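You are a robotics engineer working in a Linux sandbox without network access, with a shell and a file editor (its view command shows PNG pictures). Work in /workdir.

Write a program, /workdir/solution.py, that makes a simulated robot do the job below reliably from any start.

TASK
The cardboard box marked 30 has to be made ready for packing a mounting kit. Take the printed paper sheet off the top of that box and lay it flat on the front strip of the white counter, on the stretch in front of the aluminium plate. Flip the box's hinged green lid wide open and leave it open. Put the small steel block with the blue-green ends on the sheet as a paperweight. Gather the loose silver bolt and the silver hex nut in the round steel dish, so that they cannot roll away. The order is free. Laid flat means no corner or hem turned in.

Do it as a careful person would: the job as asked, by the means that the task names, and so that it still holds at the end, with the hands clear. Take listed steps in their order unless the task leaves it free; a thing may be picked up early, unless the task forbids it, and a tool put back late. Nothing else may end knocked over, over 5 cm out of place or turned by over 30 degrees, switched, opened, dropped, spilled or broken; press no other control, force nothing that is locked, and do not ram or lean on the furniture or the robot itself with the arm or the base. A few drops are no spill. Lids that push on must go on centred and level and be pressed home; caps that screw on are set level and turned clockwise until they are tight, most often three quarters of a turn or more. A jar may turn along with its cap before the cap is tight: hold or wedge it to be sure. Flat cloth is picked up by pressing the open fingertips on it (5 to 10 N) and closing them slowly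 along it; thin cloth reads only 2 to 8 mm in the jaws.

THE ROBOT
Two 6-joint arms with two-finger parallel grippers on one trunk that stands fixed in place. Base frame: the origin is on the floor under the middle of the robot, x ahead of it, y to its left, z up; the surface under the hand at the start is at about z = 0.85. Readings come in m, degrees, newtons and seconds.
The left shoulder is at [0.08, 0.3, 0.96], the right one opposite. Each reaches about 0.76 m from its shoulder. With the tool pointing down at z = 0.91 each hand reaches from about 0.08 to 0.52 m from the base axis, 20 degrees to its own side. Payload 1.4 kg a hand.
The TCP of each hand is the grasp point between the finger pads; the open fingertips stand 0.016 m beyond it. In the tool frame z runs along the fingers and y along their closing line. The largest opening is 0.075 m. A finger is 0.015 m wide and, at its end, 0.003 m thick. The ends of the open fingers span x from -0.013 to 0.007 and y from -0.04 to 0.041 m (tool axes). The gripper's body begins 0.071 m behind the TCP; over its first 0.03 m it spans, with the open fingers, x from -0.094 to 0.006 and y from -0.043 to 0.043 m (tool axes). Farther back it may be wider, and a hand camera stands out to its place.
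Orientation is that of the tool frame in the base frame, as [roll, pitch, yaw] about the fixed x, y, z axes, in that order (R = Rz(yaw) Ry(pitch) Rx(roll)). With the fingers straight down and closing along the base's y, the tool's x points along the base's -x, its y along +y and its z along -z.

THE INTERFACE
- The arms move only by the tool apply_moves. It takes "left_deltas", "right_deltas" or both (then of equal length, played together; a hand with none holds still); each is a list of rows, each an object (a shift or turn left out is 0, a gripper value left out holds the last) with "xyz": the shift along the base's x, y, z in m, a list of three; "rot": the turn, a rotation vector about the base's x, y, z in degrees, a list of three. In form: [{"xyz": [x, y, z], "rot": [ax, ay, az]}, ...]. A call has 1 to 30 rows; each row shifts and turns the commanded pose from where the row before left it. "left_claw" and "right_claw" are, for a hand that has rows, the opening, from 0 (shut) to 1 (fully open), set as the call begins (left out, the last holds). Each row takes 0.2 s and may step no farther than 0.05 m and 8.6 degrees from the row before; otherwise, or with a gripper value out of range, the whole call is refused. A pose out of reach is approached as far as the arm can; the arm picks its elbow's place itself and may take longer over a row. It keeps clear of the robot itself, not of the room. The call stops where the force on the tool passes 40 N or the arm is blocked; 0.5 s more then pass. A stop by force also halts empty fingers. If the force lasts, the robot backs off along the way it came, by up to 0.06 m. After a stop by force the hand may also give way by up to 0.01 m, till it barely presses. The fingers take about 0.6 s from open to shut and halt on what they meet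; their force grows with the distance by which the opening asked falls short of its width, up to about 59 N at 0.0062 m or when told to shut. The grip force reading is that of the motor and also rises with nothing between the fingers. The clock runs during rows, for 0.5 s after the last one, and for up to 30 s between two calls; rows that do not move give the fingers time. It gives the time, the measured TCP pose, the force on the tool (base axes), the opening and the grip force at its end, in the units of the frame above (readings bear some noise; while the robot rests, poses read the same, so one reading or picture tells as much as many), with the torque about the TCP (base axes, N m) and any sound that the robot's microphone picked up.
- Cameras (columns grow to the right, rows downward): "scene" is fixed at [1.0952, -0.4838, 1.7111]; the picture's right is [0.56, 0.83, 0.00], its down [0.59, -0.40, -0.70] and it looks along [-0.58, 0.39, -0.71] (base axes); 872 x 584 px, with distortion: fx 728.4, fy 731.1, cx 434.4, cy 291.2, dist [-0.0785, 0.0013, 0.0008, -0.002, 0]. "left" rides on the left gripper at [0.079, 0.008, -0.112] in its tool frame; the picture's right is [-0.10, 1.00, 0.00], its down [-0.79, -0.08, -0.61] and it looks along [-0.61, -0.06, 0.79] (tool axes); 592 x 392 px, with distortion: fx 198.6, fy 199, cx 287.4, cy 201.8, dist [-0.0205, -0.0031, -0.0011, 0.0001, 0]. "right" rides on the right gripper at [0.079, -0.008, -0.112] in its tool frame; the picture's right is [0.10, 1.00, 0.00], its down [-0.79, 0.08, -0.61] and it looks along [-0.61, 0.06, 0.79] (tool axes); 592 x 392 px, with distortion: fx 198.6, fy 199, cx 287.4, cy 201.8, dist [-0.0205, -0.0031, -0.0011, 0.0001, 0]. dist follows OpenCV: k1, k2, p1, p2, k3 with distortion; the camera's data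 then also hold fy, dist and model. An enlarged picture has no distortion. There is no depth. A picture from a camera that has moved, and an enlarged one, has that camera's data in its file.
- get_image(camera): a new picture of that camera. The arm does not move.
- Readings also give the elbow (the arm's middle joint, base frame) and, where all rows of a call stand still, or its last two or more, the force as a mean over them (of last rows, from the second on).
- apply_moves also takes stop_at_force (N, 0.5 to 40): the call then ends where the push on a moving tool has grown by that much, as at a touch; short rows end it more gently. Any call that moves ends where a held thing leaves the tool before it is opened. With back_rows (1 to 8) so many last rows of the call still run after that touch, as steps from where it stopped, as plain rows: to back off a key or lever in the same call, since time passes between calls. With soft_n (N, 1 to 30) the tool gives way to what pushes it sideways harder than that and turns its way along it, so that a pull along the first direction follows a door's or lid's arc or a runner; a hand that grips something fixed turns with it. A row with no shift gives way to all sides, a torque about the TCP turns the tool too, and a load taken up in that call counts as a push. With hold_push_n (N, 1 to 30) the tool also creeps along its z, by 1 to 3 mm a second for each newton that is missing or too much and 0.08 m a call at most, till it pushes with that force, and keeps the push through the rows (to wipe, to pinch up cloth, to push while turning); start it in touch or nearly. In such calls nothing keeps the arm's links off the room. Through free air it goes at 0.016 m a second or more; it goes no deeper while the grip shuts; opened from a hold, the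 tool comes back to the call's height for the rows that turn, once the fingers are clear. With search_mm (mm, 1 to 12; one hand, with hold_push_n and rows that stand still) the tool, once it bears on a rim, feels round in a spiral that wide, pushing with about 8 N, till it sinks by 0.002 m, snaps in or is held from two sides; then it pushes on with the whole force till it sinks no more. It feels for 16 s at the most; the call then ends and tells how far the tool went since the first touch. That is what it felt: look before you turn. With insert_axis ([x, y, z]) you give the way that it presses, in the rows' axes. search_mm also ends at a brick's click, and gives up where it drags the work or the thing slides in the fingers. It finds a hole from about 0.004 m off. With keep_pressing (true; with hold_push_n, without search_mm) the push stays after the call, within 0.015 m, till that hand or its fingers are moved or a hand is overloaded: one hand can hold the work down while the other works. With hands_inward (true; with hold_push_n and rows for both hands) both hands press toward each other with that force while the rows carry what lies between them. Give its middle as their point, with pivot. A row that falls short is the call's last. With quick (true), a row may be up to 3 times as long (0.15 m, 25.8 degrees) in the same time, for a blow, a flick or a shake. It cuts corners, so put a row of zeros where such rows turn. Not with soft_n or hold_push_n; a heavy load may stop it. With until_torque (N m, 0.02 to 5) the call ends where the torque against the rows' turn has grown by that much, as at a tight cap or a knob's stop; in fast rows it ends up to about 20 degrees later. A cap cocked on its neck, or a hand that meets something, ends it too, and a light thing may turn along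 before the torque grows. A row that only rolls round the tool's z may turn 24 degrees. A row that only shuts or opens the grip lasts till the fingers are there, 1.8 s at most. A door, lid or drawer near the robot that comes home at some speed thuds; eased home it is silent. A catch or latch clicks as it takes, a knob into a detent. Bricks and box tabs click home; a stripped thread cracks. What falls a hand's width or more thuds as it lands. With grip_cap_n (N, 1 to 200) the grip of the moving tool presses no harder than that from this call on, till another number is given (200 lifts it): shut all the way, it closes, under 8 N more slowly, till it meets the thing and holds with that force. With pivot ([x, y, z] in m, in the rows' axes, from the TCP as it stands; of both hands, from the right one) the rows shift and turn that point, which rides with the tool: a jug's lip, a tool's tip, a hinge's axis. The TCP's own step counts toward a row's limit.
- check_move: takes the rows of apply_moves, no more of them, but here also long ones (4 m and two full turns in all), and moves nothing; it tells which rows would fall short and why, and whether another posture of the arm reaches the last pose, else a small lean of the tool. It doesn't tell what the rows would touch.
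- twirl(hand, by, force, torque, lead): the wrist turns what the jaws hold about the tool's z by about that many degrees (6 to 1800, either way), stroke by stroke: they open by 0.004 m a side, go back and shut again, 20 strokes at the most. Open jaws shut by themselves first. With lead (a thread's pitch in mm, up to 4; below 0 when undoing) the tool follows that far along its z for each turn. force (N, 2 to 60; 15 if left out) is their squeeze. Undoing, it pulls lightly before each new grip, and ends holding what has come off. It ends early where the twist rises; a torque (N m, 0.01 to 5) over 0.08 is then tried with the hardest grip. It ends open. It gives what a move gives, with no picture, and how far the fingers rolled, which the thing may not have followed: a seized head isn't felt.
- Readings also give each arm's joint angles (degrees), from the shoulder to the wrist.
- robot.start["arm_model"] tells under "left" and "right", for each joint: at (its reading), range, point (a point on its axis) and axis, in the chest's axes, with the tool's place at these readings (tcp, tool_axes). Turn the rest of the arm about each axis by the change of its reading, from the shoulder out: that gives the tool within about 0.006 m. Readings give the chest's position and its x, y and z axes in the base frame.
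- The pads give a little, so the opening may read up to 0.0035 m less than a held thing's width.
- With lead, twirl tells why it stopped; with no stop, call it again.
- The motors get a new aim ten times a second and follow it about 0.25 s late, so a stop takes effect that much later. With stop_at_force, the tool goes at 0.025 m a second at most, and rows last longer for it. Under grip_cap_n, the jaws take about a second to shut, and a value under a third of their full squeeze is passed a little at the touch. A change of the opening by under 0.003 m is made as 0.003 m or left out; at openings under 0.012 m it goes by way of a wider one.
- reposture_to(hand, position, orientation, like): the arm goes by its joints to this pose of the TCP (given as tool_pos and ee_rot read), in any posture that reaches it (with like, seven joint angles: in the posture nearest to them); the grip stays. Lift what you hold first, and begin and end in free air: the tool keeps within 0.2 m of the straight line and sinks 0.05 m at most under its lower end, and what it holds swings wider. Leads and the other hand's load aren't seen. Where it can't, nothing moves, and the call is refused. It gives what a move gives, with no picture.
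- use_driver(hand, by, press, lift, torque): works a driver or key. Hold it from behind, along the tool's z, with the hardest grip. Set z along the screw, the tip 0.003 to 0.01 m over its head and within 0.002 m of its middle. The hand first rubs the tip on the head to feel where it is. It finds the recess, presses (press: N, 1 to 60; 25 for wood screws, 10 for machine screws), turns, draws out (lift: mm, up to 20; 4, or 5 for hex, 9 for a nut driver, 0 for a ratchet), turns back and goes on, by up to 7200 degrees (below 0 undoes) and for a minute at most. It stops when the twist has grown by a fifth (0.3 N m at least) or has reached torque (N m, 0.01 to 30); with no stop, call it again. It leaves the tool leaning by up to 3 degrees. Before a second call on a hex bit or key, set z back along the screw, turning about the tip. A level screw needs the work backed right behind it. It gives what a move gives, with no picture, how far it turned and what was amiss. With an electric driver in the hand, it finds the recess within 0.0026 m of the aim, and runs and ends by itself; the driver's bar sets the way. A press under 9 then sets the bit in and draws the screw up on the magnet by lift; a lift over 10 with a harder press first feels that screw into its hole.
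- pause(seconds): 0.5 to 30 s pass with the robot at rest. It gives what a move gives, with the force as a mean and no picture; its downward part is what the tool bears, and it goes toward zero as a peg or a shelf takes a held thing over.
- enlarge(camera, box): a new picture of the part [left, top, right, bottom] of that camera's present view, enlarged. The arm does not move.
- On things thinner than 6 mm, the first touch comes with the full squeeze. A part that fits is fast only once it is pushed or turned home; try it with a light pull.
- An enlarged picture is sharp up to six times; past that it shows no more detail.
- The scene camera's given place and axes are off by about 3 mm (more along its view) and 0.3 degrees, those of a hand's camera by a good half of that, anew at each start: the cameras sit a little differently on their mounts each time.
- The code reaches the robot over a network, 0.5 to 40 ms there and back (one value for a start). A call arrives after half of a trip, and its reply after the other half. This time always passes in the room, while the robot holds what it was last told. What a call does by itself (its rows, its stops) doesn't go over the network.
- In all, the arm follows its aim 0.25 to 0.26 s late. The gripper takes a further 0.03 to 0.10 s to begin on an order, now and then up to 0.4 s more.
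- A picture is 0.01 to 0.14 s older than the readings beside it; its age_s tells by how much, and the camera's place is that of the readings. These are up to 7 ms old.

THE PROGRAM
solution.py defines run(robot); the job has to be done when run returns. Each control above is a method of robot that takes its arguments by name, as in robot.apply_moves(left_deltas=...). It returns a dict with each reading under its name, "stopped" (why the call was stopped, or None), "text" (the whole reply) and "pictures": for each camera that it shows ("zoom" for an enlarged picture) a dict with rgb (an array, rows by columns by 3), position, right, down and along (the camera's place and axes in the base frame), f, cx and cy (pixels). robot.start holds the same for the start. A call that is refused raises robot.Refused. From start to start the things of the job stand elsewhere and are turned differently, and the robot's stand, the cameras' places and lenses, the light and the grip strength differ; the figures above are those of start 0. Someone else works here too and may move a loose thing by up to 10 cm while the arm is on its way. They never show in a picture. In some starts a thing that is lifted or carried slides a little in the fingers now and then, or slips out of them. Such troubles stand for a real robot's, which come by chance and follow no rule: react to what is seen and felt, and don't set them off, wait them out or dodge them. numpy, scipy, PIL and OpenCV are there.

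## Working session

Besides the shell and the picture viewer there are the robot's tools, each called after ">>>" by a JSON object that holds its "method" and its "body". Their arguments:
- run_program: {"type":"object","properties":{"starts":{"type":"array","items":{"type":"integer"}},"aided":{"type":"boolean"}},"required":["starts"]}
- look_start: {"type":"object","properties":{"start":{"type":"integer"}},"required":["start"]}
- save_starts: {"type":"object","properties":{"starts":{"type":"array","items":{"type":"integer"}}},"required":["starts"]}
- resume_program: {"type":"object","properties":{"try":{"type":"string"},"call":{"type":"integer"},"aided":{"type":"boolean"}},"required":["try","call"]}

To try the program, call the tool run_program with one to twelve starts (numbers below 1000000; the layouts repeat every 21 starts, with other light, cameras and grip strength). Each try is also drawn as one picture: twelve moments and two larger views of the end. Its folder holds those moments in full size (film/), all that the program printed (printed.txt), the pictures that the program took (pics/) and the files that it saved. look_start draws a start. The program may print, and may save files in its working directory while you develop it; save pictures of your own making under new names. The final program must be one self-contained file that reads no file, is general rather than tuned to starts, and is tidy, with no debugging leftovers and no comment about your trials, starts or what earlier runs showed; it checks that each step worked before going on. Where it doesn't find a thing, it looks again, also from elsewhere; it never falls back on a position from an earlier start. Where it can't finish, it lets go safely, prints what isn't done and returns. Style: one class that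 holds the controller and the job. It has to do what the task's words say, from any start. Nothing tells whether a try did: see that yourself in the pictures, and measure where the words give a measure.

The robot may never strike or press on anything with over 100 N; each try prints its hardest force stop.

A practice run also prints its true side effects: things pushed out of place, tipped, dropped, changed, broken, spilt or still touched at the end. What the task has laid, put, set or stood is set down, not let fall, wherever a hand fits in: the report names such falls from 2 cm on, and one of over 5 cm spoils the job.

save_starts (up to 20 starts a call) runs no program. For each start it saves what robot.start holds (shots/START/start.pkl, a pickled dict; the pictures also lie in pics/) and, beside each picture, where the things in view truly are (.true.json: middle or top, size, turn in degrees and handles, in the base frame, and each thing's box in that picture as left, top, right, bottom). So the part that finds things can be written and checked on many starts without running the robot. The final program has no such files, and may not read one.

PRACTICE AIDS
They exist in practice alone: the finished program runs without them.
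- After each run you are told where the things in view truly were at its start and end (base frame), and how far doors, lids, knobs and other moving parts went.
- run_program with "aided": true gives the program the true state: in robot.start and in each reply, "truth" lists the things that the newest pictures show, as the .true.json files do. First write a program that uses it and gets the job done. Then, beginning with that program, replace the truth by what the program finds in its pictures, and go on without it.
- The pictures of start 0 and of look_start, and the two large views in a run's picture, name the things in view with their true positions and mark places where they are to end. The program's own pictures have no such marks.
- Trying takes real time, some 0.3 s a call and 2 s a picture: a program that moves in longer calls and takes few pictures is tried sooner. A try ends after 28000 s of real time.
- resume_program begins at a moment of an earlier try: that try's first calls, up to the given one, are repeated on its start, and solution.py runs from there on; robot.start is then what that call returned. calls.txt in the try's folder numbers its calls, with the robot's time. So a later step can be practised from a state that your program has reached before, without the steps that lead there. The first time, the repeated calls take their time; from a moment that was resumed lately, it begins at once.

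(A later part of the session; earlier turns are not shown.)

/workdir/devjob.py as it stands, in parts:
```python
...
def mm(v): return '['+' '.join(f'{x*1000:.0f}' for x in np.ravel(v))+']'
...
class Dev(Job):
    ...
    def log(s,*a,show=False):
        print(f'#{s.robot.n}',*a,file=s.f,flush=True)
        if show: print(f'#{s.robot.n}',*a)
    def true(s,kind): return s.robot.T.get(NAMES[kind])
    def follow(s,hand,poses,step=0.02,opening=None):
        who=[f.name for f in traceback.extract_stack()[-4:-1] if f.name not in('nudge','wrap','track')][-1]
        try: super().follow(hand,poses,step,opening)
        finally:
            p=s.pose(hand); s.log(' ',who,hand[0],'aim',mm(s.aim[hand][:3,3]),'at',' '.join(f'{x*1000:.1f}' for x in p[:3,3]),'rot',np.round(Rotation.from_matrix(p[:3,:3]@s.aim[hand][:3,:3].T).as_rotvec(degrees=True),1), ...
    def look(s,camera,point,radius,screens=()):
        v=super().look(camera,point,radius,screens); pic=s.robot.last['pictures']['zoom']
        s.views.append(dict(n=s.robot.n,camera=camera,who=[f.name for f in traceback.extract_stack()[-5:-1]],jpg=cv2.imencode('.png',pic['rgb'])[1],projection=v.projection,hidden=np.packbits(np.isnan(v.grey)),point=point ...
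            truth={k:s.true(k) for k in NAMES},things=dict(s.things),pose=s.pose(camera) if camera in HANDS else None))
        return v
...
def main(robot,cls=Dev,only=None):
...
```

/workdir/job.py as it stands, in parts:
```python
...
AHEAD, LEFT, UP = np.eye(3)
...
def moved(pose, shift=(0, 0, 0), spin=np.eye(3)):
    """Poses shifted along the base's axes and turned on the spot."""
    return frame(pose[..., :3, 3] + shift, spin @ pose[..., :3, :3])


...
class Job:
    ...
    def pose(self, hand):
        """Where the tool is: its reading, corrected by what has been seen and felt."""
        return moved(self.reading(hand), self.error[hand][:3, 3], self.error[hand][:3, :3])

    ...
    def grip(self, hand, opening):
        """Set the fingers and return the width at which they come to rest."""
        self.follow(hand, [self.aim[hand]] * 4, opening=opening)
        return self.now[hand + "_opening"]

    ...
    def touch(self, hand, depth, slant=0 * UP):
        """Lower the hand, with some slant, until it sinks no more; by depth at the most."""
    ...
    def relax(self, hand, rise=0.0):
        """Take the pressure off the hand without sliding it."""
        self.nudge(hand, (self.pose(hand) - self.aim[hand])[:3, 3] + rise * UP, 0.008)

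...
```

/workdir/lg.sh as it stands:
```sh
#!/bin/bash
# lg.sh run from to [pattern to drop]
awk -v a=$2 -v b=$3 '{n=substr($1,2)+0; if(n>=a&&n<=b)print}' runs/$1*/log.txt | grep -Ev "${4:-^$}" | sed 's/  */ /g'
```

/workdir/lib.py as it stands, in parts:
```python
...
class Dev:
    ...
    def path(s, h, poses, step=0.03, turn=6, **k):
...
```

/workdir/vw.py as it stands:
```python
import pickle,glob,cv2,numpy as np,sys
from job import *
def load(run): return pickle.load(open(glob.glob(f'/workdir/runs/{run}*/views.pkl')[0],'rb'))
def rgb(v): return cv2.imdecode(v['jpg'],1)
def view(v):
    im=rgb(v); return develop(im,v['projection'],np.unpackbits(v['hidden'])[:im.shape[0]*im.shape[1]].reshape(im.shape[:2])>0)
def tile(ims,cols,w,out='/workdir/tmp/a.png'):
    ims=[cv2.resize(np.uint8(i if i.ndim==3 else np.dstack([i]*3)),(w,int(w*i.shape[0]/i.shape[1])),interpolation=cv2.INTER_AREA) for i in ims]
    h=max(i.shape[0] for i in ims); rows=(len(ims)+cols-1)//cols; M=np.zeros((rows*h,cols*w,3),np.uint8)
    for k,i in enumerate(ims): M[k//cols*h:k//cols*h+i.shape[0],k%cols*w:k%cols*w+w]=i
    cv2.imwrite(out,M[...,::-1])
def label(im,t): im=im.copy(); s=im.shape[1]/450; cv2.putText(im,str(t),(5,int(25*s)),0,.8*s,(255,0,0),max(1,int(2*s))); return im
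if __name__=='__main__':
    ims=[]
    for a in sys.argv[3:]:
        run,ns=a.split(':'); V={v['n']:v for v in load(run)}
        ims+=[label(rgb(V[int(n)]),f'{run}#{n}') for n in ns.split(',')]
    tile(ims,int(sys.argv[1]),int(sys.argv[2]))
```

>>> {"method": "resume_program", "body": {"try": "049_start126", "call": 218, "aided": true}}

```text
start 126: the program ran to its end; ended at 282 s after 18 calls; force stops 0; side effects: none; picture: runs/050_start126/film.png
truly, at the start (base frame, m): printed paper sheet middle [0.645, 0.045, 0.918], its own corners [[0.591, 0.128, 0.918], [0.592, -0.037, 0.92], [0.699, -0.037, 0.918], [0.698, 0.128, 0.919]], 100% lying open; counter front strip top [0.405, 0.07, 0.85], turned -90.0 degrees; white cardboard box lid middle [0.641, 0.045, 0.916], turned to -0.0 degrees (shut 0.0, open 165.0); small sample block middle [0.428, 0.288, 0.859], turned -81.0 degrees; bolt middle [0.521, -0.231, 0.859], turned 53.0 degrees; parts dish top [0.351, -0.146, 0.864], turned -12.0 degrees; nut middle [0.509, 0.024, 0.854], turned 159.0 degrees; steel parts dish middle [0.351, -0.146, 0.871], turned -12.0 degrees; dark laptop ctrl key middle [0.668, 0.31, 0.868], slid to -0.0 (shut 0.0, open 0.002); dark laptop alt key middle [0.668, 0.327, 0.868], slid to -0.0 (shut 0.0, open 0.002); dark laptop left key middle [0.669, 0.292, 0.868], slid to -0.0 (shut 0.0, open 0.002); dark laptop up key middle [0.67, 0.274, 0.868], slid to -0.0 (shut 0.0, open 0.002); dark laptop down key middle [0.67, 0.256, 0.868], slid to -0.0 (shut 0.0, open 0.002); dark laptop space key middle [0.665, 0.388, 0.868], slid to -0.0 (shut 0.0, open 0.002); dark laptop right key middle [0.671, 0.238, 0.868], slid to -0.0 (shut 0.0, open 0.002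); dark laptop slash key middle [0.687, 0.306, 0.868], slid to -0.0 (shut 0.0, open 0.002)
truly, at the end (base frame, m): printed paper sheet middle [0.423, 0.023, 0.85], its own corners [[0.378, 0.111, 0.85], [0.361, -0.053, 0.852], [0.468, -0.064, 0.85], [0.485, 0.1, 0.851]], 100% lying open; counter front strip top [0.405, 0.07, 0.85], turned -90.0 degrees; white cardboard box lid middle [0.766, 0.046, 0.935], turned to 165.0 degrees (shut 0.0, open 165.0); small sample block middle [0.422, 0.025, 0.86], turned -115.0 degrees; bolt middle [0.37, -0.154, 0.873], turned 73.0 degrees; parts dish top [0.351, -0.146, 0.864], turned -12.0 degrees; nut middle [0.339, -0.137, 0.868], turned 135.0 degrees; steel parts dish middle [0.351, -0.146, 0.871], turned -12.0 degrees; white cardboard box middle [0.654, 0.044, 0.886], turned -89.0 degrees; large guide block middle [0.654, 0.044, 0.876], turned -87.0 degrees; dark laptop right key middle [0.671, 0.238, 0.868], slid to -0.0 (shut 0.0, open 0.002); dark laptop down key middle [0.67, 0.256, 0.868], slid to -0.0 (shut 0.0, open 0.002); dark laptop end key middle [0.69, 0.239, 0.868], slid to -0.0 (shut 0.0, open 0.002); dark laptop up key middle [0.67, 0.274, 0.868], slid to -0.0 (shut 0.0, open 0.002); dark laptop pgdn key middle [0.708, 0.239, 0.868], slid to -0.0 (shut 0.0, open 0.002); dark laptop left key middle [0.669, 0.292, 0.868], slid to -0.0 (shut 0.0, open 0.002)
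truly, parts that move: white cardboard box lid turns from 0 (shut) to 165 (open) degrees: -0 at the start, -0 to 165 on the way, 165 at the end; dark laptop ctrl key slides from 0 (shut) to 2 (open) mm: -0 at the start, -0 to -0 on the way, -0 at the end; dark laptop alt key slides from 0 (shut) to 2 (open) mm: -0 at the start, -0 to -0 on the way, -0 at the end; dark laptop left key slides from 0 (shut) to 2 (open) mm: -0 at the start, -0 to -0 on the way, -0 at the end; dark laptop up key slides from 0 (shut) to 2 (open) mm: -0 at the start, -0 to -0 on the way, -0 at the end; dark laptop down key slides from 0 (shut) to 2 (open) mm: -0 at the start, -0 to -0 on the way, -0 at the end; dark laptop space key slides from 0 (shut) to 2 (open) mm: -0 at the start, -0 to -0 on the way, -0 at the end; dark laptop right key slides from 0 (shut) to 2 (open) mm: -0 at the start, -0 to -0 on the way, -0 at the end
#2 start [421 22 871] op 46.3 block (array([422.,  25., 860.]), -114.0, [0.05, 0.047, 0.019]) sheet (array([423.,  23., 850.]), None)
#5 0.044 [421 22 871] op 46.6 block (array([422.,  25., 860.]), -114.0, [0.05, 0.047, 0.019]) sheet (array([423.,  23., 850.]), None)
#8 0.047 [420 22 870] op 46.8 block (array([422.,  25., 860.]), -114.0, [0.05, 0.047, 0.019]) sheet (array([423.,  23., 850.]), None)
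#11 0.05 [420 22 870] op 49.8 block (array([422.,  25., 860.]), -115.0, [0.05, 0.047, 0.019]) sheet (array([423.,  23., 850.]), None)
#14 0.054 [420 22 870] op 53.8 block (array([422.,  25., 860.]), -115.0, [0.05, 0.047, 0.019]) sheet (array([423.,  23., 850.]), None)
#17 0.058 [420 22 870] op 57.8 block (array([422.,  25., 860.]), -115.0, [0.05, 0.047, 0.019]) sheet (array([423.,  23., 850.]), None)
```

```bash
cd /workdir && cat > solution.py <<'EOF'
import sys; sys.path.insert(0,'/workdir')
import devjob,job
from devjob import *
class T(Dev):
    def run(s):
        def show(tag):
            p=s.pose('left')[:3,3]
            s.look('scene',np.array([0.422,0.023,0.86]),0.06); s.look('left',p,0.06)
            t=s.true('block'); u=s.true('sheet')
            s.log(tag,mm(p),'op %.1f'%(1000*s.now['left_opening']),'block',t and (np.round(np.array(t['centre'])*1000,1),t.get('yaw'),t.get('size')),'sheet',u and (np.round(np.array(u['centre'])*1000,1),u.get('size')),show=True)
        show('start')
def run(robot): devjob.main(robot,T)
EOF
```

```text
(no output)
```

>>> {"method": "resume_program", "body": {"try": "049_start126", "call": 219, "aided": true}}

```text
start 126: the program ran to its end; ended at 276 s after 3 calls; force stops 0; side effects: sample small tipped; picture: runs/051_start126/film.png
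truly, at the start (base frame, m): printed paper sheet middle [0.645, 0.045, 0.918], its own corners [[0.591, 0.128, 0.918], [0.592, -0.037, 0.92], [0.699, -0.037, 0.918], [0.698, 0.128, 0.919]], 100% lying open; counter front strip top [0.405, 0.07, 0.85], turned -90.0 degrees; white cardboard box lid middle [0.641, 0.045, 0.916], turned to -0.0 degrees (shut 0.0, open 165.0); small sample block middle [0.428, 0.288, 0.859], turned -81.0 degrees; bolt middle [0.521, -0.231, 0.859], turned 53.0 degrees; parts dish top [0.351, -0.146, 0.864], turned -12.0 degrees; nut middle [0.509, 0.024, 0.854], turned 159.0 degrees; steel parts dish middle [0.351, -0.146, 0.871], turned -12.0 degrees; dark laptop ctrl key middle [0.668, 0.31, 0.868], slid to -0.0 (shut 0.0, open 0.002); dark laptop alt key middle [0.668, 0.327, 0.868], slid to -0.0 (shut 0.0, open 0.002); dark laptop left key middle [0.669, 0.292, 0.868], slid to -0.0 (shut 0.0, open 0.002); dark laptop up key middle [0.67, 0.274, 0.868], slid to -0.0 (shut 0.0, open 0.002); dark laptop down key middle [0.67, 0.256, 0.868], slid to -0.0 (shut 0.0, open 0.002); dark laptop space key middle [0.665, 0.388, 0.868], slid to -0.0 (shut 0.0, open 0.002); dark laptop right key middle [0.671, 0.238, 0.868], slid to -0.0 (shut 0.0, open 0.002); dark laptop slash key middle [0.687, 0.306, 0.868], slid to -0.0 (shut 0.0, open 0.002)
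truly, at the end (base frame, m): printed paper sheet middle [0.42, 0.025, 0.85], its own corners [[0.377, 0.114, 0.85], [0.356, -0.05, 0.852], [0.462, -0.064, 0.85], [0.483, 0.1, 0.851]], 100% lying open; counter front strip top [0.405, 0.07, 0.85], turned -90.0 degrees; white cardboard box lid middle [0.766, 0.046, 0.935], turned to 165.0 degrees (shut 0.0, open 165.0); small sample block middle [0.425, 0.019, 0.86], turned -115.0 degrees; bolt middle [0.37, -0.154, 0.873], turned 73.0 degrees; parts dish top [0.351, -0.146, 0.864], turned -12.0 degrees; nut middle [0.339, -0.137, 0.868], turned 135.0 degrees; steel parts dish middle [0.351, -0.146, 0.871], turned -12.0 degrees; white cardboard box middle [0.654, 0.044, 0.886], turned -89.0 degrees; large guide block middle [0.654, 0.044, 0.876], turned -87.0 degrees; dark laptop right key middle [0.671, 0.238, 0.868], slid to -0.0 (shut 0.0, open 0.002); dark laptop down key middle [0.67, 0.256, 0.868], slid to -0.0 (shut 0.0, open 0.002); dark laptop end key middle [0.69, 0.239, 0.868], slid to -0.0 (shut 0.0, open 0.002); dark laptop up key middle [0.67, 0.274, 0.868], slid to -0.0 (shut 0.0, open 0.002); dark laptop pgdn key middle [0.708, 0.239, 0.868], slid to -0.0 (shut 0.0, open 0.002); suction tool middle [0.67, -0.192, 1.026], turned 87.0 degrees
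truly, parts that move: white cardboard box lid turns from 0 (shut) to 165 (open) degrees: -0 at the start, -0 to 165 on the way, 165 at the end; dark laptop ctrl key slides from 0 (shut) to 2 (open) mm: -0 at the start, -0 to -0 on the way, -0 at the end; dark laptop alt key slides from 0 (shut) to 2 (open) mm: -0 at the start, -0 to -0 on the way, -0 at the end; dark laptop left key slides from 0 (shut) to 2 (open) mm: -0 at the start, -0 to -0 on the way, -0 at the end; dark laptop up key slides from 0 (shut) to 2 (open) mm: -0 at the start, -0 to -0 on the way, -0 at the end; dark laptop down key slides from 0 (shut) to 2 (open) mm: -0 at the start, -0 to -0 on the way, -0 at the end; dark laptop space key slides from 0 (shut) to 2 (open) mm: -0 at the start, -0 to -0 on the way, -0 at the end; dark laptop right key slides from 0 (shut) to 2 (open) mm: -0 at the start, -0 to -0 on the way, -0 at the end
#2 start [422 21 871] op 58.2 block (array([425.,  19., 860.]), -115.0, [0.05, 0.047, 0.019]) sheet (array([420.,  25., 850.]), None)
```

```bash
cd /workdir && python3 vw.py 3 560 050_start126:2,3,17,18 051_start126:2,3 2>&1 | tail -3; python3 - <<'EOF'
from vw import *
print([v['n'] for v in load('050_start126')],[v['n'] for v in load('051_start126')])
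EOF
```

```text
    ims+=[label(rgb(V[int(n)]),f'{run}#{n}') for n in ns.split(',')]
                    ~^^^^^^^^
KeyError: 3
[1, 2, 4, 5, 7, 8, 10, 11, 13, 14, 16, 17] [1, 2]
```

```bash
cd /workdir && python3 vw.py 3 560 050_start126:1,16 051_start126:1 050_start126:2,17 051_start126:2
```

```text
(no output)
```

View /workdir/tmp/a.png

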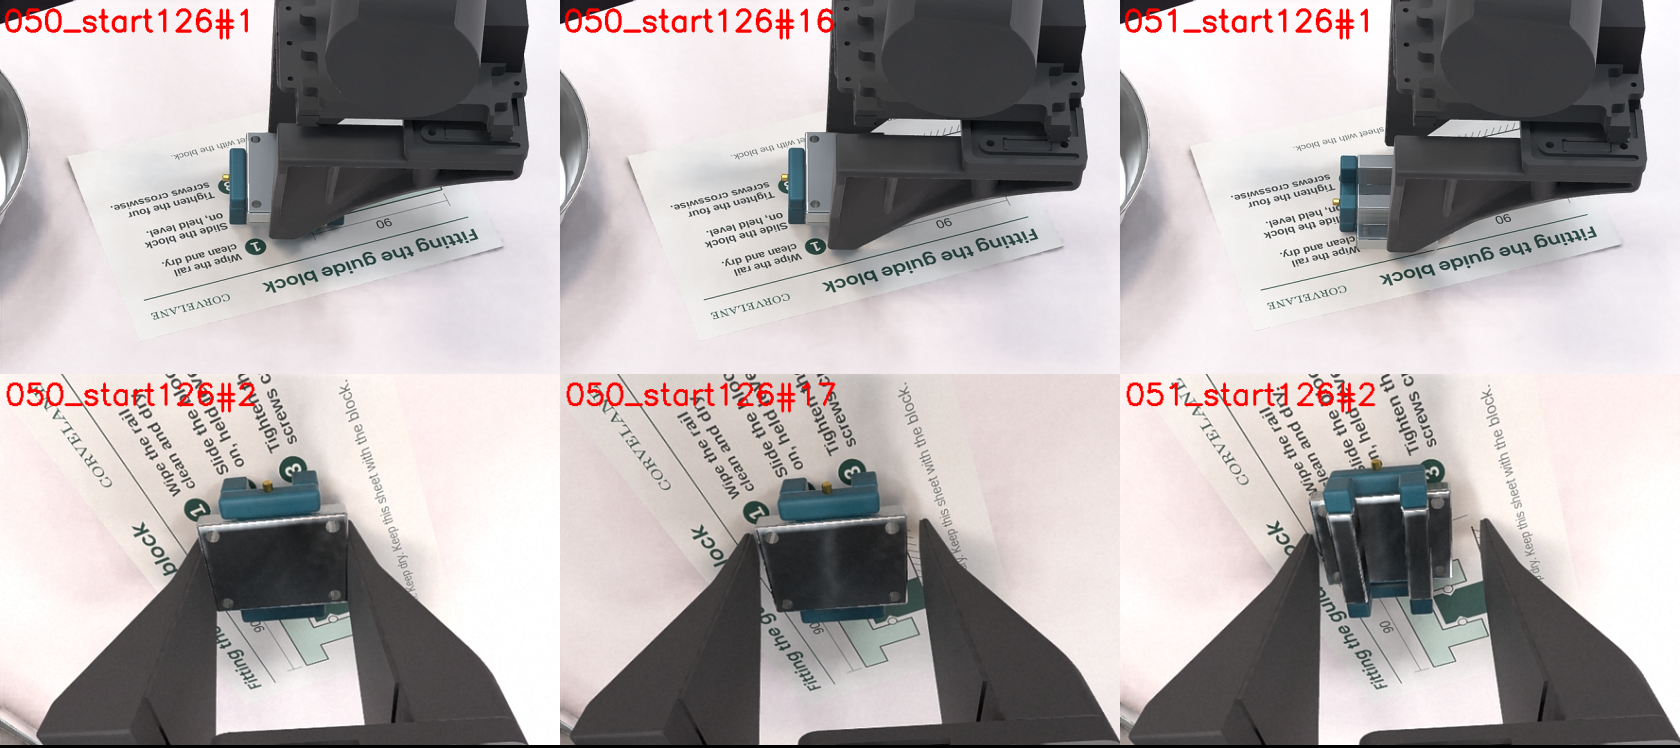

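```bash
cd /workdir && cat > solution.py <<'EOF'
import sys; sys.path.insert(0,'/workdir')
import devjob,job
from devjob import *
class T(Dev):
    def run(s):
        def show(tag):
            p=s.pose('left')[:3,3]
            s.look('left',p,0.06)
            t=s.true('block'); u=s.true('sheet')
            s.log(tag,mm(p),'op %.1f'%(1000*s.now['left_opening']),'block',t and (np.round(np.array(t['centre'])*1000,1),t.get('yaw')),'sheet',u and (np.round(np.array(u['centre'])*1000,1)),show=True)
        s.opening['left']=0
        s.robot.pause(seconds=2)
        s.grip('left',0.0583); print(s.now['text']); show('fast'); print(s.true('block'))
def run(robot): devjob.main(robot,T)
EOF
```

```text
(no output)
```

>>> {"method": "resume_program", "body": {"try": "049_start126", "call": 218, "aided": true}}

```text
start 126: the program ran to its end; ended at 279 s after 4 calls; force stops 0; side effects: none; picture: runs/052_start126/film.png
truly, at the start (base frame, m): printed paper sheet middle [0.645, 0.045, 0.918], its own corners [[0.591, 0.128, 0.918], [0.592, -0.037, 0.92], [0.699, -0.037, 0.918], [0.698, 0.128, 0.919]], 100% lying open; counter front strip top [0.405, 0.07, 0.85], turned -90.0 degrees; white cardboard box lid middle [0.641, 0.045, 0.916], turned to -0.0 degrees (shut 0.0, open 165.0); small sample block middle [0.428, 0.288, 0.859], turned -81.0 degrees; bolt middle [0.521, -0.231, 0.859], turned 53.0 degrees; parts dish top [0.351, -0.146, 0.864], turned -12.0 degrees; nut middle [0.509, 0.024, 0.854], turned 159.0 degrees; steel parts dish middle [0.351, -0.146, 0.871], turned -12.0 degrees; dark laptop ctrl key middle [0.668, 0.31, 0.868], slid to -0.0 (shut 0.0, open 0.002); dark laptop alt key middle [0.668, 0.327, 0.868],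 slid to -0.0 (shut 0.0, open 0.002); dark laptop left key middle [0.669, 0.292, 0.868], slid to -0.0 (shut 0.0, open 0.002); dark laptop up key middle [0.67, 0.274, 0.868], slid to -0.0 (shut 0.0, open 0.002); dark laptop down key middle [0.67, 0.256, 0.868], slid to -0.0 (shut 0.0, open 0.002); dark laptop space key middle [0.665, 0.388, 0.868], slid to -0.0 (shut 0.0, open 0.002); dark laptop right key middle [0.671, 0.238, 0.868], slid to -0.0 (shut 0.0, open 0.002); dark laptop slash key middle [0.687, 0.306, 0.868], slid to -0.0 (shut 0.0, open 0.002)
truly, at the end (base frame, m): printed paper sheet middle [0.423, 0.023, 0.85], its own corners [[0.378, 0.111, 0.85], [0.361, -0.053, 0.852], [0.468, -0.064, 0.85], [0.485, 0.1, 0.851]], 100% lying open; counter front strip top [0.405, 0.07, 0.85], turned -90.0 degrees; white cardboard box lid middle [0.766, 0.046, 0.935], turned to 165.0 degrees (shut 0.0, open 165.0); small sample block middle [0.422, 0.026, 0.86], turned -114.0 degrees; bolt middle [0.37, -0.154, 0.873], turned 73.0 degrees; parts dish top [0.351, -0.146, 0.864], turned -12.0 degrees; nut middle [0.339, -0.137, 0.868], turned 135.0 degrees; steel parts dish middle [0.351, -0.146, 0.871], turned -12.0 degrees; white cardboard box middle [0.654, 0.044, 0.886], turned -89.0 degrees; large guide block middle [0.654, 0.044, 0.876], turned -87.0 degrees; dark laptop right key middle [0.671, 0.238, 0.868], slid to -0.0 (shut 0.0, open 0.002); dark laptop down key middle [0.67, 0.256, 0.868], slid to -0.0 (shut 0.0, open 0.002); dark laptop end key middle [0.69, 0.239, 0.868], slid to -0.0 (shut 0.0, open 0.002); dark laptop up key middle [0.67, 0.274, 0.868], slid to -0.0 (shut 0.0, open 0.002); dark laptop pgdn key middle [0.708, 0.239, 0.868], slid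 to -0.0 (shut 0.0, open 0.002); dark laptop shift key middle [0.688, 0.272, 0.868], slid to -0.0 (shut 0.0, open 0.002)
truly, parts that move: white cardboard box lid turns from 0 (shut) to 165 (open) degrees: -0 at the start, -0 to 165 on the way, 165 at the end; dark laptop ctrl key slides from 0 (shut) to 2 (open) mm: -0 at the start, -0 to -0 on the way, -0 at the end; dark laptop alt key slides from 0 (shut) to 2 (open) mm: -0 at the start, -0 to -0 on the way, -0 at the end; dark laptop left key slides from 0 (shut) to 2 (open) mm: -0 at the start, -0 to -0 on the way, -0 at the end; dark laptop up key slides from 0 (shut) to 2 (open) mm: -0 at the start, -0 to -0 on the way, -0 at the end; dark laptop down key slides from 0 (shut) to 2 (open) mm: -0 at the start, -0 to -0 on the way, -0 at the end; dark laptop space key slides from 0 (shut) to 2 (open) mm: -0 at the start, -0 to -0 on the way, -0 at the end; dark laptop right key slides from 0 (shut) to 2 (open) mm: -0 at the start, -0 to -0 on the way, -0 at the end
clock: 278.5
left_tool_pos: [0.4209, 0.0218, 0.8704]
left_ee_rot: [-179.9, -1.6, -114.5]
left_contact_force: [2.2, -0.9, 1.5]
left_mean force: [2.83, -1.06, 0.93]
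left_torque: [0.0, 0.01, -0.05]
left_opening: 0.0582
left_finger_force: 0.2
left_joint angles: [31.6, 42.4, 0.0, 71.7, 65.5, 88.4, 97.1]
left_elbow: [0.2292, 0.1958, 1.155]
right_tool_pos: [0.2693, -0.3595, 1.0284]
right_ee_rot: [179.5, 25.5, 164.0]
right_contact_force: [0.1, -1.4, -0.1]
right_mean force: [0.39, -0.3, 0.14]
right_torque: [0.04, 0.02, 0.04]
right_opening: 0.0202
right_finger_force: 0.0
right_joint angles: [-16.3, -24.7, 0.0, 113.7, 65.5, 89.3, -0.3]
right_elbow: [-0.0268, -0.2749, 1.2]
left joints allow a turn about the tool's z of: [220.0, -20.0]
chest position: [-0.0001, -0.0001, 0.96]
chest axes: [[1.0, 0.0, 0.0], [0.0, 1.0, 0.0], [0.0, 0.0, 1.0]]
#3 fast [421 22 870] op 58.2 block (array([422.,  26., 860.]), -114.0) sheet [423.  23. 850.]
{'name': 'small sample block', 'centre': [0.422, 0.026, 0.86], 'size': [0.05, 0.047, 0.019], 'yaw': -114.0, 'tilt': 0, 'foot_top_z': [0.85, 0.869]}
```

```bash
cd /workdir && cat > solution.py <<'EOF'
import sys; sys.path.insert(0,'/workdir')
import devjob,job
from devjob import *
class T(Dev):
    def run(s):
        h='left'; s.opening[h]=0; out=[]
        def state():
            s.robot.enlarge(camera=h,box=[200,120,380,260])
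            t=s.true('block'); u=s.true('sheet')
            return np.array([*t['centre'],t['yaw']/1000,t['tilt']/1000,*u['centre'][:2]])
        home=s.pose(h)
        for k in range(40):
            s.follow(h,[moved(home,0.025*UP)],0.012); s.follow(h,[moved(home,0.008*UP)],0.012)
            a=state()
            s.touch(h,0.05); s.relax(h)
            s.grip(h,s.now[h+'_opening']+0.012)
            b=state()
            s.log('cycle',k,mm(b-a),mm(b),show=True)
            if b[4]>0.01: break
            s.grip(h,0)
def run(robot): devjob.main(robot,T)
EOF
```

```text
(no output)
```

>>> {"method": "resume_program", "body": {"try": "049_start126", "call": 218, "aided": true}}

```text
start 126: the program ran to its end; ended at 653 s after 462 calls; force stops 0; side effects: sample small is still touched; picture: runs/053_start126/film.png
truly, at the start (base frame, m): printed paper sheet middle [0.645, 0.045, 0.918], its own corners [[0.591, 0.128, 0.918], [0.592, -0.037, 0.92], [0.699, -0.037, 0.918], [0.698, 0.128, 0.919]], 100% lying open; counter front strip top [0.405, 0.07, 0.85], turned -90.0 degrees; white cardboard box lid middle [0.641, 0.045, 0.916], turned to -0.0 degrees (shut 0.0, open 165.0); small sample block middle [0.428, 0.288, 0.859], turned -81.0 degrees; bolt middle [0.521, -0.231, 0.859], turned 53.0 degrees; parts dish top [0.351, -0.146, 0.864], turned -12.0 degrees; nut middle [0.509, 0.024, 0.854], turned 159.0 degrees; steel parts dish middle [0.351, -0.146, 0.871], turned -12.0 degrees; dark laptop ctrl key middle [0.668, 0.31, 0.868], slid to -0.0 (shut 0.0, open 0.002); dark laptop alt key middle [0.668, 0.327, 0.868], slid to -0.0 (shut 0.0, open 0.002); dark laptop left key middle [0.669, 0.292, 0.868], slid to -0.0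 (shut 0.0, open 0.002); dark laptop up key middle [0.67, 0.274, 0.868], slid to -0.0 (shut 0.0, open 0.002); dark laptop down key middle [0.67, 0.256, 0.868], slid to -0.0 (shut 0.0, open 0.002); dark laptop space key middle [0.665, 0.388, 0.868], slid to -0.0 (shut 0.0, open 0.002); dark laptop right key middle [0.671, 0.238, 0.868], slid to -0.0 (shut 0.0, open 0.002); dark laptop slash key middle [0.687, 0.306, 0.868], slid to -0.0 (shut 0.0, open 0.002)
truly, at the end (base frame, m): printed paper sheet middle [0.426, 0.02, 0.85], its own corners [[0.386, 0.109, 0.85], [0.36, -0.054, 0.852], [0.466, -0.07, 0.85], [0.492, 0.093, 0.851]], 100% lying open; counter front strip top [0.405, 0.07, 0.85], turned -90.0 degrees; white cardboard box lid middle [0.766, 0.046, 0.935], turned to 165.0 degrees (shut 0.0, open 165.0); small sample block middle [0.42, 0.028, 0.86], turned -115.0 degrees; bolt middle [0.37, -0.154, 0.873], turned 73.0 degrees; parts dish top [0.351, -0.146, 0.864], turned -12.0 degrees; nut middle [0.339, -0.137, 0.868], turned 135.0 degrees; steel parts dish middle [0.351, -0.146, 0.871], turned -12.0 degrees; white cardboard box middle [0.654, 0.044, 0.886], turned -89.0 degrees; large guide block middle [0.654, 0.044, 0.876], turned -87.0 degrees; dark laptop right key middle [0.671, 0.238, 0.868], slid to -0.0 (shut 0.0, open 0.002); dark laptop down key middle [0.67, 0.256, 0.868], slid to -0.0 (shut 0.0, open 0.002); dark laptop end key middle [0.69, 0.239, 0.868], slid to -0.0 (shut 0.0, open 0.002); dark laptop up key middle [0.67, 0.274, 0.868], slid to -0.0 (shut 0.0, open 0.002); dark laptop pgdn key middle [0.708, 0.239, 0.868], slid to -0.0 (shut 0.0, open 0.002); dark laptop left key middle [0.669, 0.292, 0.868], slid to -0.0 (shut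 0.0, open 0.002)
truly, parts that move: white cardboard box lid turns from 0 (shut) to 165 (open) degrees: -0 at the start, -0 to 165 on the way, 165 at the end; dark laptop ctrl key slides from 0 (shut) to 2 (open) mm: -0 at the start, -0 to -0 on the way, -0 at the end; dark laptop alt key slides from 0 (shut) to 2 (open) mm: -0 at the start, -0 to -0 on the way, -0 at the end; dark laptop left key slides from 0 (shut) to 2 (open) mm: -0 at the start, -0 to -0 on the way, -0 at the end; dark laptop up key slides from 0 (shut) to 2 (open) mm: -0 at the start, -0 to -0 on the way, -0 at the end; dark laptop down key slides from 0 (shut) to 2 (open) mm: -0 at the start, -0 to -0 on the way, -0 at the end; dark laptop space key slides from 0 (shut) to 2 (open) mm: -0 at the start, -0 to -0 on the way, -0 at the end; dark laptop right key slides from 0 (shut) to 2 (open) mm: -0 at the start, -0 to -0 on the way, -0 at the end
#10 cycle 0 [1 0 -5 -1 0 0 0] [421 25 860 -116 0 423 23]
#21 cycle 1 [-2 2 -6 6 -1 0 0] [419 27 860 -109 0 423 23]
#33 cycle 2 [1 -1 -5 0 0 0 0] [421 24 860 -113 0 425 22]
#44 cycle 3 [1 -1 -5 1 0 0 0] [421 24 860 -112 0 425 22]
#55 cycle 4 [0 0 -5 0 0 0 0] [421 24 860 -113 0 425 21]
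#66 cycle 5 [1 -1 -5 1 -1 0 0] [421 24 860 -112 0 425 21]
#77 cycle 6 [0 0 -7 0 0 0 0] [421 24 860 -113 0 425 21]
#89 cycle 7 [2 -2 -7 0 -1 0 -1] [422 23 860 -113 0 426 20]
#100 cycle 8 [-1 0 -7 0 0 0 0] [421 23 860 -113 0 426 21]
#110 cycle 9 [0 0 -4 1 -1 0 0] [420 24 860 -113 0 426 20]
#121 cycle 10 [-1 -1 -4 0 0 0 0] [419 23 860 -113 0 426 20]
#132 cycle 11 [0 1 -5 -1 0 0 0] [419 24 860 -114 0 426 20]
#143 cycle 12 [0 1 -8 4 0 0 0] [420 25 860 -110 0 426 20]
#154 cycle 13 [-1 0 -8 0 0 0 0] [420 25 860 -114 0 426 20]
#165 cycle 14 [1 -1 -6 0 -1 0 0] [421 25 860 -114 0 426 19]
#177 cycle 15 [0 0 -9 0 0 0 0] [421 26 860 -114 0 426 19]
#189 cycle 16 [0 -1 -8 0 0 0 0] [421 25 860 -114 0 426 19]
#201 cycle 17 [1 -1 -8 0 0 0 0] [422 25 860 -114 0 426 19]
#213 cycle 18 [0 0 -8 0 -1 0 0] [421 25 860 -114 0 426 19]
#225 cycle 19 [0 0 -9 0 0 1 0] [421 25 860 -114 0 427 19]
#237 cycle 20 [1 -1 -7 0 -1 0 0] [422 26 860 -114 0 427 19]
#249 cycle 21 [1 0 -7 0 0 0 0] [422 26 860 -114 0 427 19]
#261 cycle 22 [0 -1 -8 0 -1 0 0] [421 26 860 -114 0 427 19]
#273 cycle 23 [0 0 -7 0 0 0 0] [421 26 860 -114 0 427 19]
#286 cycle 24 [0 -1 -9 0 -1 0 0] [421 26 860 -114 0 427 19]
#298 cycle 25 [0 0 -8 0 0 0 0] [421 26 860 -114 0 427 19]
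#310 cycle 26 [2 -1 -6 0 -1 0 0] [422 26 860 -114 0 427 19]
#321 cycle 27 [0 -1 -6 0 -1 0 0] [421 27 860 -114 0 427 19]
#332 cycle 28 [1 -1 -7 0 0 0 0] [422 26 860 -114 0 427 19]
#344 cycle 29 [2 -1 -6 0 -1 0 0] [422 27 860 -114 0 427 19]
#355 cycle 30 [0 0 -7 0 -1 0 0] [421 27 860 -114 0 427 19]
#367 cycle 31 [1 0 -8 0 -1 0 0] [422 27 860 -114 0 427 19]
#379 cycle 32 [1 -1 -9 -1 0 0 0] [422 26 860 -115 0 427 19]
#390 cycle 33 [1 -1 -6 1 0 0 0] [422 26 860 -114 0 427 19]
#401 cycle 34 [1 0 -5 0 0 0 0] [421 27 860 -114 0 427 19]
#412 cycle 35 [0 0 -7 0 -1 0 0] [421 27 860 -114 0 427 19]
#423 cycle 36 [1 0 -7 1 -1 0 0] [421 27 860 -114 0 427 19]
#435 cycle 37 [0 0 -9 0 0 0 0] [421 27 860 -114 0 427 19]
#447 cycle 38 [0 -1 -8 0 0 0 0] [421 27 860 -115 0 427 19]
#460 cycle 39 [-2 1 -10 0 0 -1 1] [420 28 860 -115 0 426 20]
```

```bash
cd /workdir && cat > solution.py <<'EOF'
import time
def run(robot):
    time.sleep(0.15)
    r=robot.apply_moves(left_deltas=[{"xyz":[0,0,0]}]*4,left_claw=0.0583/0.075)
    print(r['clock'],r['left_tool_pos'],[k for k in r if 'sound' in k or 'hear' in k])
    r=robot.enlarge(camera='left',box=[200,120,380,260])
    print([t for t in r['truth'] if 'sample' in t['name']])
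EOF
grep -n "" runs/041_start102/calls.txt | sed -n 195,222p; ./lg.sh 041_start102 195 222
```

```text
195:195 247.1 s enlarge
196:196 248.9 s apply_moves
197:197 249.6 s apply_moves
198:198 250.3 s apply_moves
199:199 251.1 s apply_moves
200:200 251.8 s apply_moves
201:201 252.6 s apply_moves
202:202 252.6 s enlarge
203:203 254.5 s apply_moves
204:204 255.4 s apply_moves
205:205 256.1 s apply_moves
206:206 256.9 s apply_moves
207:207 258.4 s apply_moves
208:208 259.9 s apply_moves
209:209 263.5 s apply_moves
210:210 264.2 s apply_moves
211:211 265.0 s apply_moves
212:212 265.7 s apply_moves
213:213 266.4 s apply_moves
214:214 267.2 s apply_moves
215:215 267.9 s apply_moves
216:216 268.6 s apply_moves
217:217 269.4 s apply_moves
218:218 270.9 s apply_moves
219:219 272.6 s apply_moves
220:220 273.6 s apply_moves
221:221 274.5 s apply_moves
222:222 280.5 s apply_moves
#195 glimpse left block 0.04 0.77 [406 207 850] 160 | true ('[404 212 859]', -23.0)
#196 straddle l aim [403 208 875] at 403.4 207.3 879.9 rot [-1. 0.1 0. ] op 74.9 F [1 0 2]
#197 touch l aim [403 208 871] at 403.3 206.6 875.7 rot [-1. 0.1 0. ] op 74.9 F [1 1 3]
#198 touch l aim [403 208 867] at 402.9 206.7 871.9 rot [-0.9 0.2 0. ] op 74.9 F [0 0 0]
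#199 touch l aim [403 208 863] at 403.4 206.6 867.5 rot [-0.9 0.2 0. ] op 74.9 F [-2 0 3]
#200 touch l aim [403 208 859] at 403.4 206.7 867.3 rot [-0.9 0.2 0.1] op 74.9 F [ 2 -1 6]
#201 touch l aim [403 208 855] at 403.3 206.3 866.7 rot [-0.7 0.1 0.1] op 74.9 F [1 0 8]
#202 glimpse left block 0.03 0.70 [407 207 850] 160 | true ('[404 212 859]', -23.0)
#203 pick l aim [403 208 855] at 404.0 205.6 866.8 rot [-0.7 -0.2 0. ] op 57.2 F [0 0 8]
#204 pick l aim [404 206 872] at 400.7 206.0 867.8 rot [-0.1 0.8 0.3] op 56.9 F [ 0 0 -2]
#205 pick l aim [407 205 875] at 403.7 205.3 872.6 rot [-0.2 0.6 0.4] op 56.9 F [-2 1 -2]
#206 pick l aim [407 206 875] at 404.2 205.6 873.1 rot [-0.2 0.6 0.4] op 56.9 F [-1 0 -2]
#207 grip l aim [407 206 875] at 403.4 205.7 873.4 rot [-0.2 0.8 0.4] op 46.1 F [-1 0 -1]
#208 pick l aim [407 206 915] at 400.7 207.0 905.9 rot [0.1 1.9 0.4] op 46.1 F [ 0 0 -3]
#209 travel l aim [477 75 902] at 473.1 76.0 902.3 rot [-0.1 0.7 0.6] op 46.1 F [-7 3 -3]
#210 set_down l aim [477 75 894] at 475.0 75.1 898.4 rot [-0.4 0.3 0.6] op 46.1 F [1 0 0]
#211 set_down l aim [478 75 887] at 476.3 75.8 891.7 rot [-0.4 0.4 0.5] op 46.1 F [ 2 -2 2]
#212 set_down l aim [478 75 883] at 476.3 74.8 886.8 rot [-0.3 0.4 0.4] op 46.1 F [0 0 0]
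#213 touch l aim [478 75 879] at 476.6 75.0 882.9 rot [-0.4 0.3 0.5] op 46.1 F [ 6 -3 0]
#214 touch l aim [478 75 875] at 476.2 74.5 878.6 rot [-0.4 0.3 0.4] op 46.1 F [0 0 0]
#215 touch l aim [478 75 871] at 475.9 73.8 875.0 rot [-0.4 0.3 0.4] op 46.1 F [4 0 2]
#216 touch l aim [478 75 867] at 477.1 73.7 874.6 rot [-0.5 0.2 0.4] op 46.1 F [2 0 4]
#217 touch l aim [478 75 863] at 479.2 72.9 874.6 rot [-0.8 -0.3 0.4] op 46.1 F [ 4 -3 6]
#218 grip l aim [478 75 863] at 479.1 72.8 872.0 rot [-0.8 -0.1 0.4] op 58.3 F [ 2 -2 2]
#219 set_down l aim [478 75 913] at 476.5 74.8 909.4 rot [-0.1 1. 0.5] op 58.3 F [-6 4 -4]
#220 withdraw l aim [478 75 943] at 477.4 74.5 944.4 rot [-0.5 0.2 0.4] op 58.3 F [-8 4 -4]
#221 withdraw l aim [478 75 973] at 477.3 74.4 975.5 rot [-0.6 0.1 0.4] op 58.3 F [-8 5 -4]
#222 travel l aim [270 360 1030] at 268.4 358.2 1030.3 rot [-0.5 0.4 -0.1] op 58.3 F [ 2 -1 2]
```

>>> {"method": "resume_program", "body": {"try": "049_start126", "call": 218, "aided": true}}

```text
start 126: the program ran to its end; ended at 275 s after 2 calls; force stops 0; side effects: none; picture: runs/054_start126/film.png
truly, at the start (base frame, m): printed paper sheet middle [0.645, 0.045, 0.918], its own corners [[0.591, 0.128, 0.918], [0.592, -0.037, 0.92], [0.699, -0.037, 0.918], [0.698, 0.128, 0.919]], 100% lying open; counter front strip top [0.405, 0.07, 0.85], turned -90.0 degrees; white cardboard box lid middle [0.641, 0.045, 0.916], turned to -0.0 degrees (shut 0.0, open 165.0); small sample block middle [0.428, 0.288, 0.859], turned -81.0 degrees; bolt middle [0.521, -0.231, 0.859], turned 53.0 degrees; parts dish top [0.351, -0.146, 0.864], turned -12.0 degrees; nut middle [0.509, 0.024, 0.854], turned 159.0 degrees; steel parts dish middle [0.351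, -0.146, 0.871], turned -12.0 degrees; dark laptop ctrl key middle [0.668, 0.31, 0.868], slid to -0.0 (shut 0.0, open 0.002); dark laptop alt key middle [0.668, 0.327, 0.868], slid to -0.0 (shut 0.0, open 0.002); dark laptop left key middle [0.669, 0.292, 0.868], slid to -0.0 (shut 0.0, open 0.002); dark laptop up key middle [0.67, 0.274, 0.868], slid to -0.0 (shut 0.0, open 0.002); dark laptop down key middle [0.67, 0.256, 0.868], slid to -0.0 (shut 0.0, open 0.002); dark laptop space key middle [0.665, 0.388, 0.868], slid to -0.0 (shut 0.0, open 0.002); dark laptop right key middle [0.671, 0.238, 0.868], slid to -0.0 (shut 0.0, open 0.002); dark laptop slash key middle [0.687, 0.306, 0.868], slid to -0.0 (shut 0.0, open 0.002)
truly, at the end (base frame, m): printed paper sheet middle [0.423, 0.023, 0.85], its own corners [[0.379, 0.111, 0.85], [0.361, -0.053, 0.852], [0.467, -0.064, 0.85], [0.485, 0.1, 0.851]], 100% lying open; counter front strip top [0.405, 0.07, 0.85], turned -90.0 degrees; white cardboard box lid middle [0.766, 0.046, 0.935], turned to 165.0 degrees (shut 0.0, open 165.0); small sample block middle [0.422, 0.026, 0.86], turned -116.0 degrees; bolt middle [0.37, -0.154, 0.873], turned 73.0 degrees; parts dish top [0.351, -0.146, 0.864], turned -12.0 degrees; nut middle [0.339, -0.137, 0.868], turned 135.0 degrees; steel parts dish middle [0.351, -0.146, 0.871], turned -12.0 degrees; white cardboard box middle [0.654, 0.044, 0.886], turned -89.0 degrees; large guide block middle [0.654, 0.044, 0.876], turned -87.0 degrees; dark laptop right key middle [0.671, 0.238, 0.868], slid to -0.0 (shut 0.0, open 0.002); dark laptop down key middle [0.67, 0.256, 0.868], slid to -0.0 (shut 0.0, open 0.002); dark laptop end key middle [0.69, 0.239, 0.868], slid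 to -0.0 (shut 0.0, open 0.002); dark laptop up key middle [0.67, 0.274, 0.868], slid to -0.0 (shut 0.0, open 0.002); dark laptop pgdn key middle [0.708, 0.239, 0.868], slid to -0.0 (shut 0.0, open 0.002); suction tool middle [0.67, -0.192, 1.026], turned 87.0 degrees
truly, parts that move: white cardboard box lid turns from 0 (shut) to 165 (open) degrees: -0 at the start, -0 to 165 on the way, 165 at the end; dark laptop ctrl key slides from 0 (shut) to 2 (open) mm: -0 at the start, -0 to -0 on the way, -0 at the end; dark laptop alt key slides from 0 (shut) to 2 (open) mm: -0 at the start, -0 to -0 on the way, -0 at the end; dark laptop left key slides from 0 (shut) to 2 (open) mm: -0 at the start, -0 to -0 on the way, -0 at the end; dark laptop up key slides from 0 (shut) to 2 (open) mm: -0 at the start, -0 to -0 on the way, -0 at the end; dark laptop down key slides from 0 (shut) to 2 (open) mm: -0 at the start, -0 to -0 on the way, -0 at the end; dark laptop space key slides from 0 (shut) to 2 (open) mm: -0 at the start, -0 to -0 on the way, -0 at the end; dark laptop right key slides from 0 (shut) to 2 (open) mm: -0 at the start, -0 to -0 on the way, -0 at the end
275.1 [0.4203, 0.0212, 0.8709] []
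[{'name': 'small sample block', 'centre': [0.422, 0.026, 0.86], 'size': [0.05, 0.047, 0.019], 'yaw': -116.0, 'tilt': 0, 'foot_top_z': [0.85, 0.869]}]
```

```bash
cd /workdir && cat > solution.py <<'EOF'
def run(robot):
    r=robot.apply_moves(left_deltas=[{"xyz":[0,0,0]}]*4,left_claw=0.062/0.075)
    print(r['clock'],r['left_tool_pos'],[k for k in r if 'sound' in k or 'hear' in k])
    r=robot.enlarge(camera='left',box=[200,120,380,260])
    print([t for t in r['truth'] if 'sample' in t['name']])
EOF
```

```text
(no output)
```

>>> {"method": "resume_program", "body": {"try": "049_start126", "call": 218, "aided": true}}

```text
start 126: the program ran to its end; ended at 275 s after 2 calls; force stops 0; side effects: sample small tipped; picture: runs/055_start126/film.png
truly, at the start (base frame, m): printed paper sheet middle [0.645, 0.045, 0.918], its own corners [[0.591, 0.128, 0.918], [0.592, -0.037, 0.92], [0.699, -0.037, 0.918], [0.698, 0.128, 0.919]], 100% lying open; counter front strip top [0.405, 0.07, 0.85], turned -90.0 degrees; white cardboard box lid middle [0.641, 0.045, 0.916], turned to -0.0 degrees (shut 0.0, open 165.0); small sample block middle [0.428, 0.288, 0.859], turned -81.0 degrees; bolt middle [0.521, -0.231, 0.859], turned 53.0 degrees; parts dish top [0.351, -0.146, 0.864], turned -12.0 degrees; nut middle [0.509, 0.024, 0.854], turned 159.0 degrees; steel parts dish middle [0.351, -0.146, 0.871], turned -12.0 degrees; dark laptop ctrl key middle [0.668, 0.31, 0.868], slid to -0.0 (shut 0.0, open 0.002); dark laptop alt key middle [0.668, 0.327, 0.868], slid to -0.0 (shut 0.0, open 0.002); dark laptop left key middle [0.669, 0.292, 0.868], slid to -0.0 (shut 0.0, open 0.002); dark laptop up key middle [0.67, 0.274, 0.868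], slid to -0.0 (shut 0.0, open 0.002); dark laptop down key middle [0.67, 0.256, 0.868], slid to -0.0 (shut 0.0, open 0.002); dark laptop space key middle [0.665, 0.388, 0.868], slid to -0.0 (shut 0.0, open 0.002); dark laptop right key middle [0.671, 0.238, 0.868], slid to -0.0 (shut 0.0, open 0.002); dark laptop slash key middle [0.687, 0.306, 0.868], slid to -0.0 (shut 0.0, open 0.002)
truly, at the end (base frame, m): printed paper sheet middle [0.422, 0.024, 0.85], its own corners [[0.377, 0.112, 0.85], [0.36, -0.053, 0.852], [0.466, -0.064, 0.85], [0.484, 0.1, 0.851]], 100% lying open; counter front strip top [0.405, 0.07, 0.85], turned -90.0 degrees; white cardboard box lid middle [0.766, 0.046, 0.935], turned to 165.0 degrees (shut 0.0, open 165.0); small sample block middle [0.426, 0.019, 0.86], turned -114.0 degrees; bolt middle [0.37, -0.154, 0.873], turned 73.0 degrees; parts dish top [0.351, -0.146, 0.864], turned -12.0 degrees; nut middle [0.339, -0.137, 0.868], turned 135.0 degrees; steel parts dish middle [0.351, -0.146, 0.871], turned -12.0 degrees; white cardboard box middle [0.654, 0.044, 0.886], turned -89.0 degrees; large guide block middle [0.654, 0.044, 0.876], turned -87.0 degrees; dark laptop right key middle [0.671, 0.238, 0.868], slid to -0.0 (shut 0.0, open 0.002); dark laptop down key middle [0.67, 0.256, 0.868], slid to -0.0 (shut 0.0, open 0.002); dark laptop end key middle [0.69, 0.239, 0.868], slid to -0.0 (shut 0.0, open 0.002); dark laptop up key middle [0.67, 0.274, 0.868], slid to -0.0 (shut 0.0, open 0.002); dark laptop pgdn key middle [0.708, 0.239, 0.868], slid to -0.0 (shut 0.0, open 0.002); suction tool middle [0.67, -0.192, 1.026], turned 87.0 degrees
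truly, parts that move: white cardboard box lid turns from 0 (shut) to 165 (open) degrees: -0 at the start, -0 to 165 on the way, 165 at the end; dark laptop ctrl key slides from 0 (shut) to 2 (open) mm: -0 at the start, -0 to -0 on the way, -0 at the end; dark laptop alt key slides from 0 (shut) to 2 (open) mm: -0 at the start, -0 to -0 on the way, -0 at the end; dark laptop left key slides from 0 (shut) to 2 (open) mm: -0 at the start, -0 to -0 on the way, -0 at the end; dark laptop up key slides from 0 (shut) to 2 (open) mm: -0 at the start, -0 to -0 on the way, -0 at the end; dark laptop down key slides from 0 (shut) to 2 (open) mm: -0 at the start, -0 to -0 on the way, -0 at the end; dark laptop space key slides from 0 (shut) to 2 (open) mm: -0 at the start, -0 to -0 on the way, -0 at the end; dark laptop right key slides from 0 (shut) to 2 (open) mm: -0 at the start, -0 to -0 on the way, -0 at the end
275.0 [0.4212, 0.0209, 0.8709] []
[{'name': 'small sample block', 'centre': [0.426, 0.019, 0.86], 'size': [0.05, 0.047, 0.019], 'yaw': -114.0, 'tilt': 180, 'foot_top_z': [0.85, 0.869]}]
```

```bash
cd /workdir && cat > solution.py <<'EOF'
def run(robot):
    for op in (0.0445,0.0505,0.058):
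        r=robot.apply_moves(left_deltas=[{"xyz":[0,0,0]}]*4,left_claw=op/0.075)
        print(r['clock'],r['left_tool_pos'],r['left_opening'],r['left_finger_force'])
        r=robot.enlarge(camera='left',box=[200,120,380,260])
        print([(t['centre'],t['yaw'],t['tilt']) for t in r['truth'] if 'sample' in t['name']])
EOF
```

```text
(no output)
```

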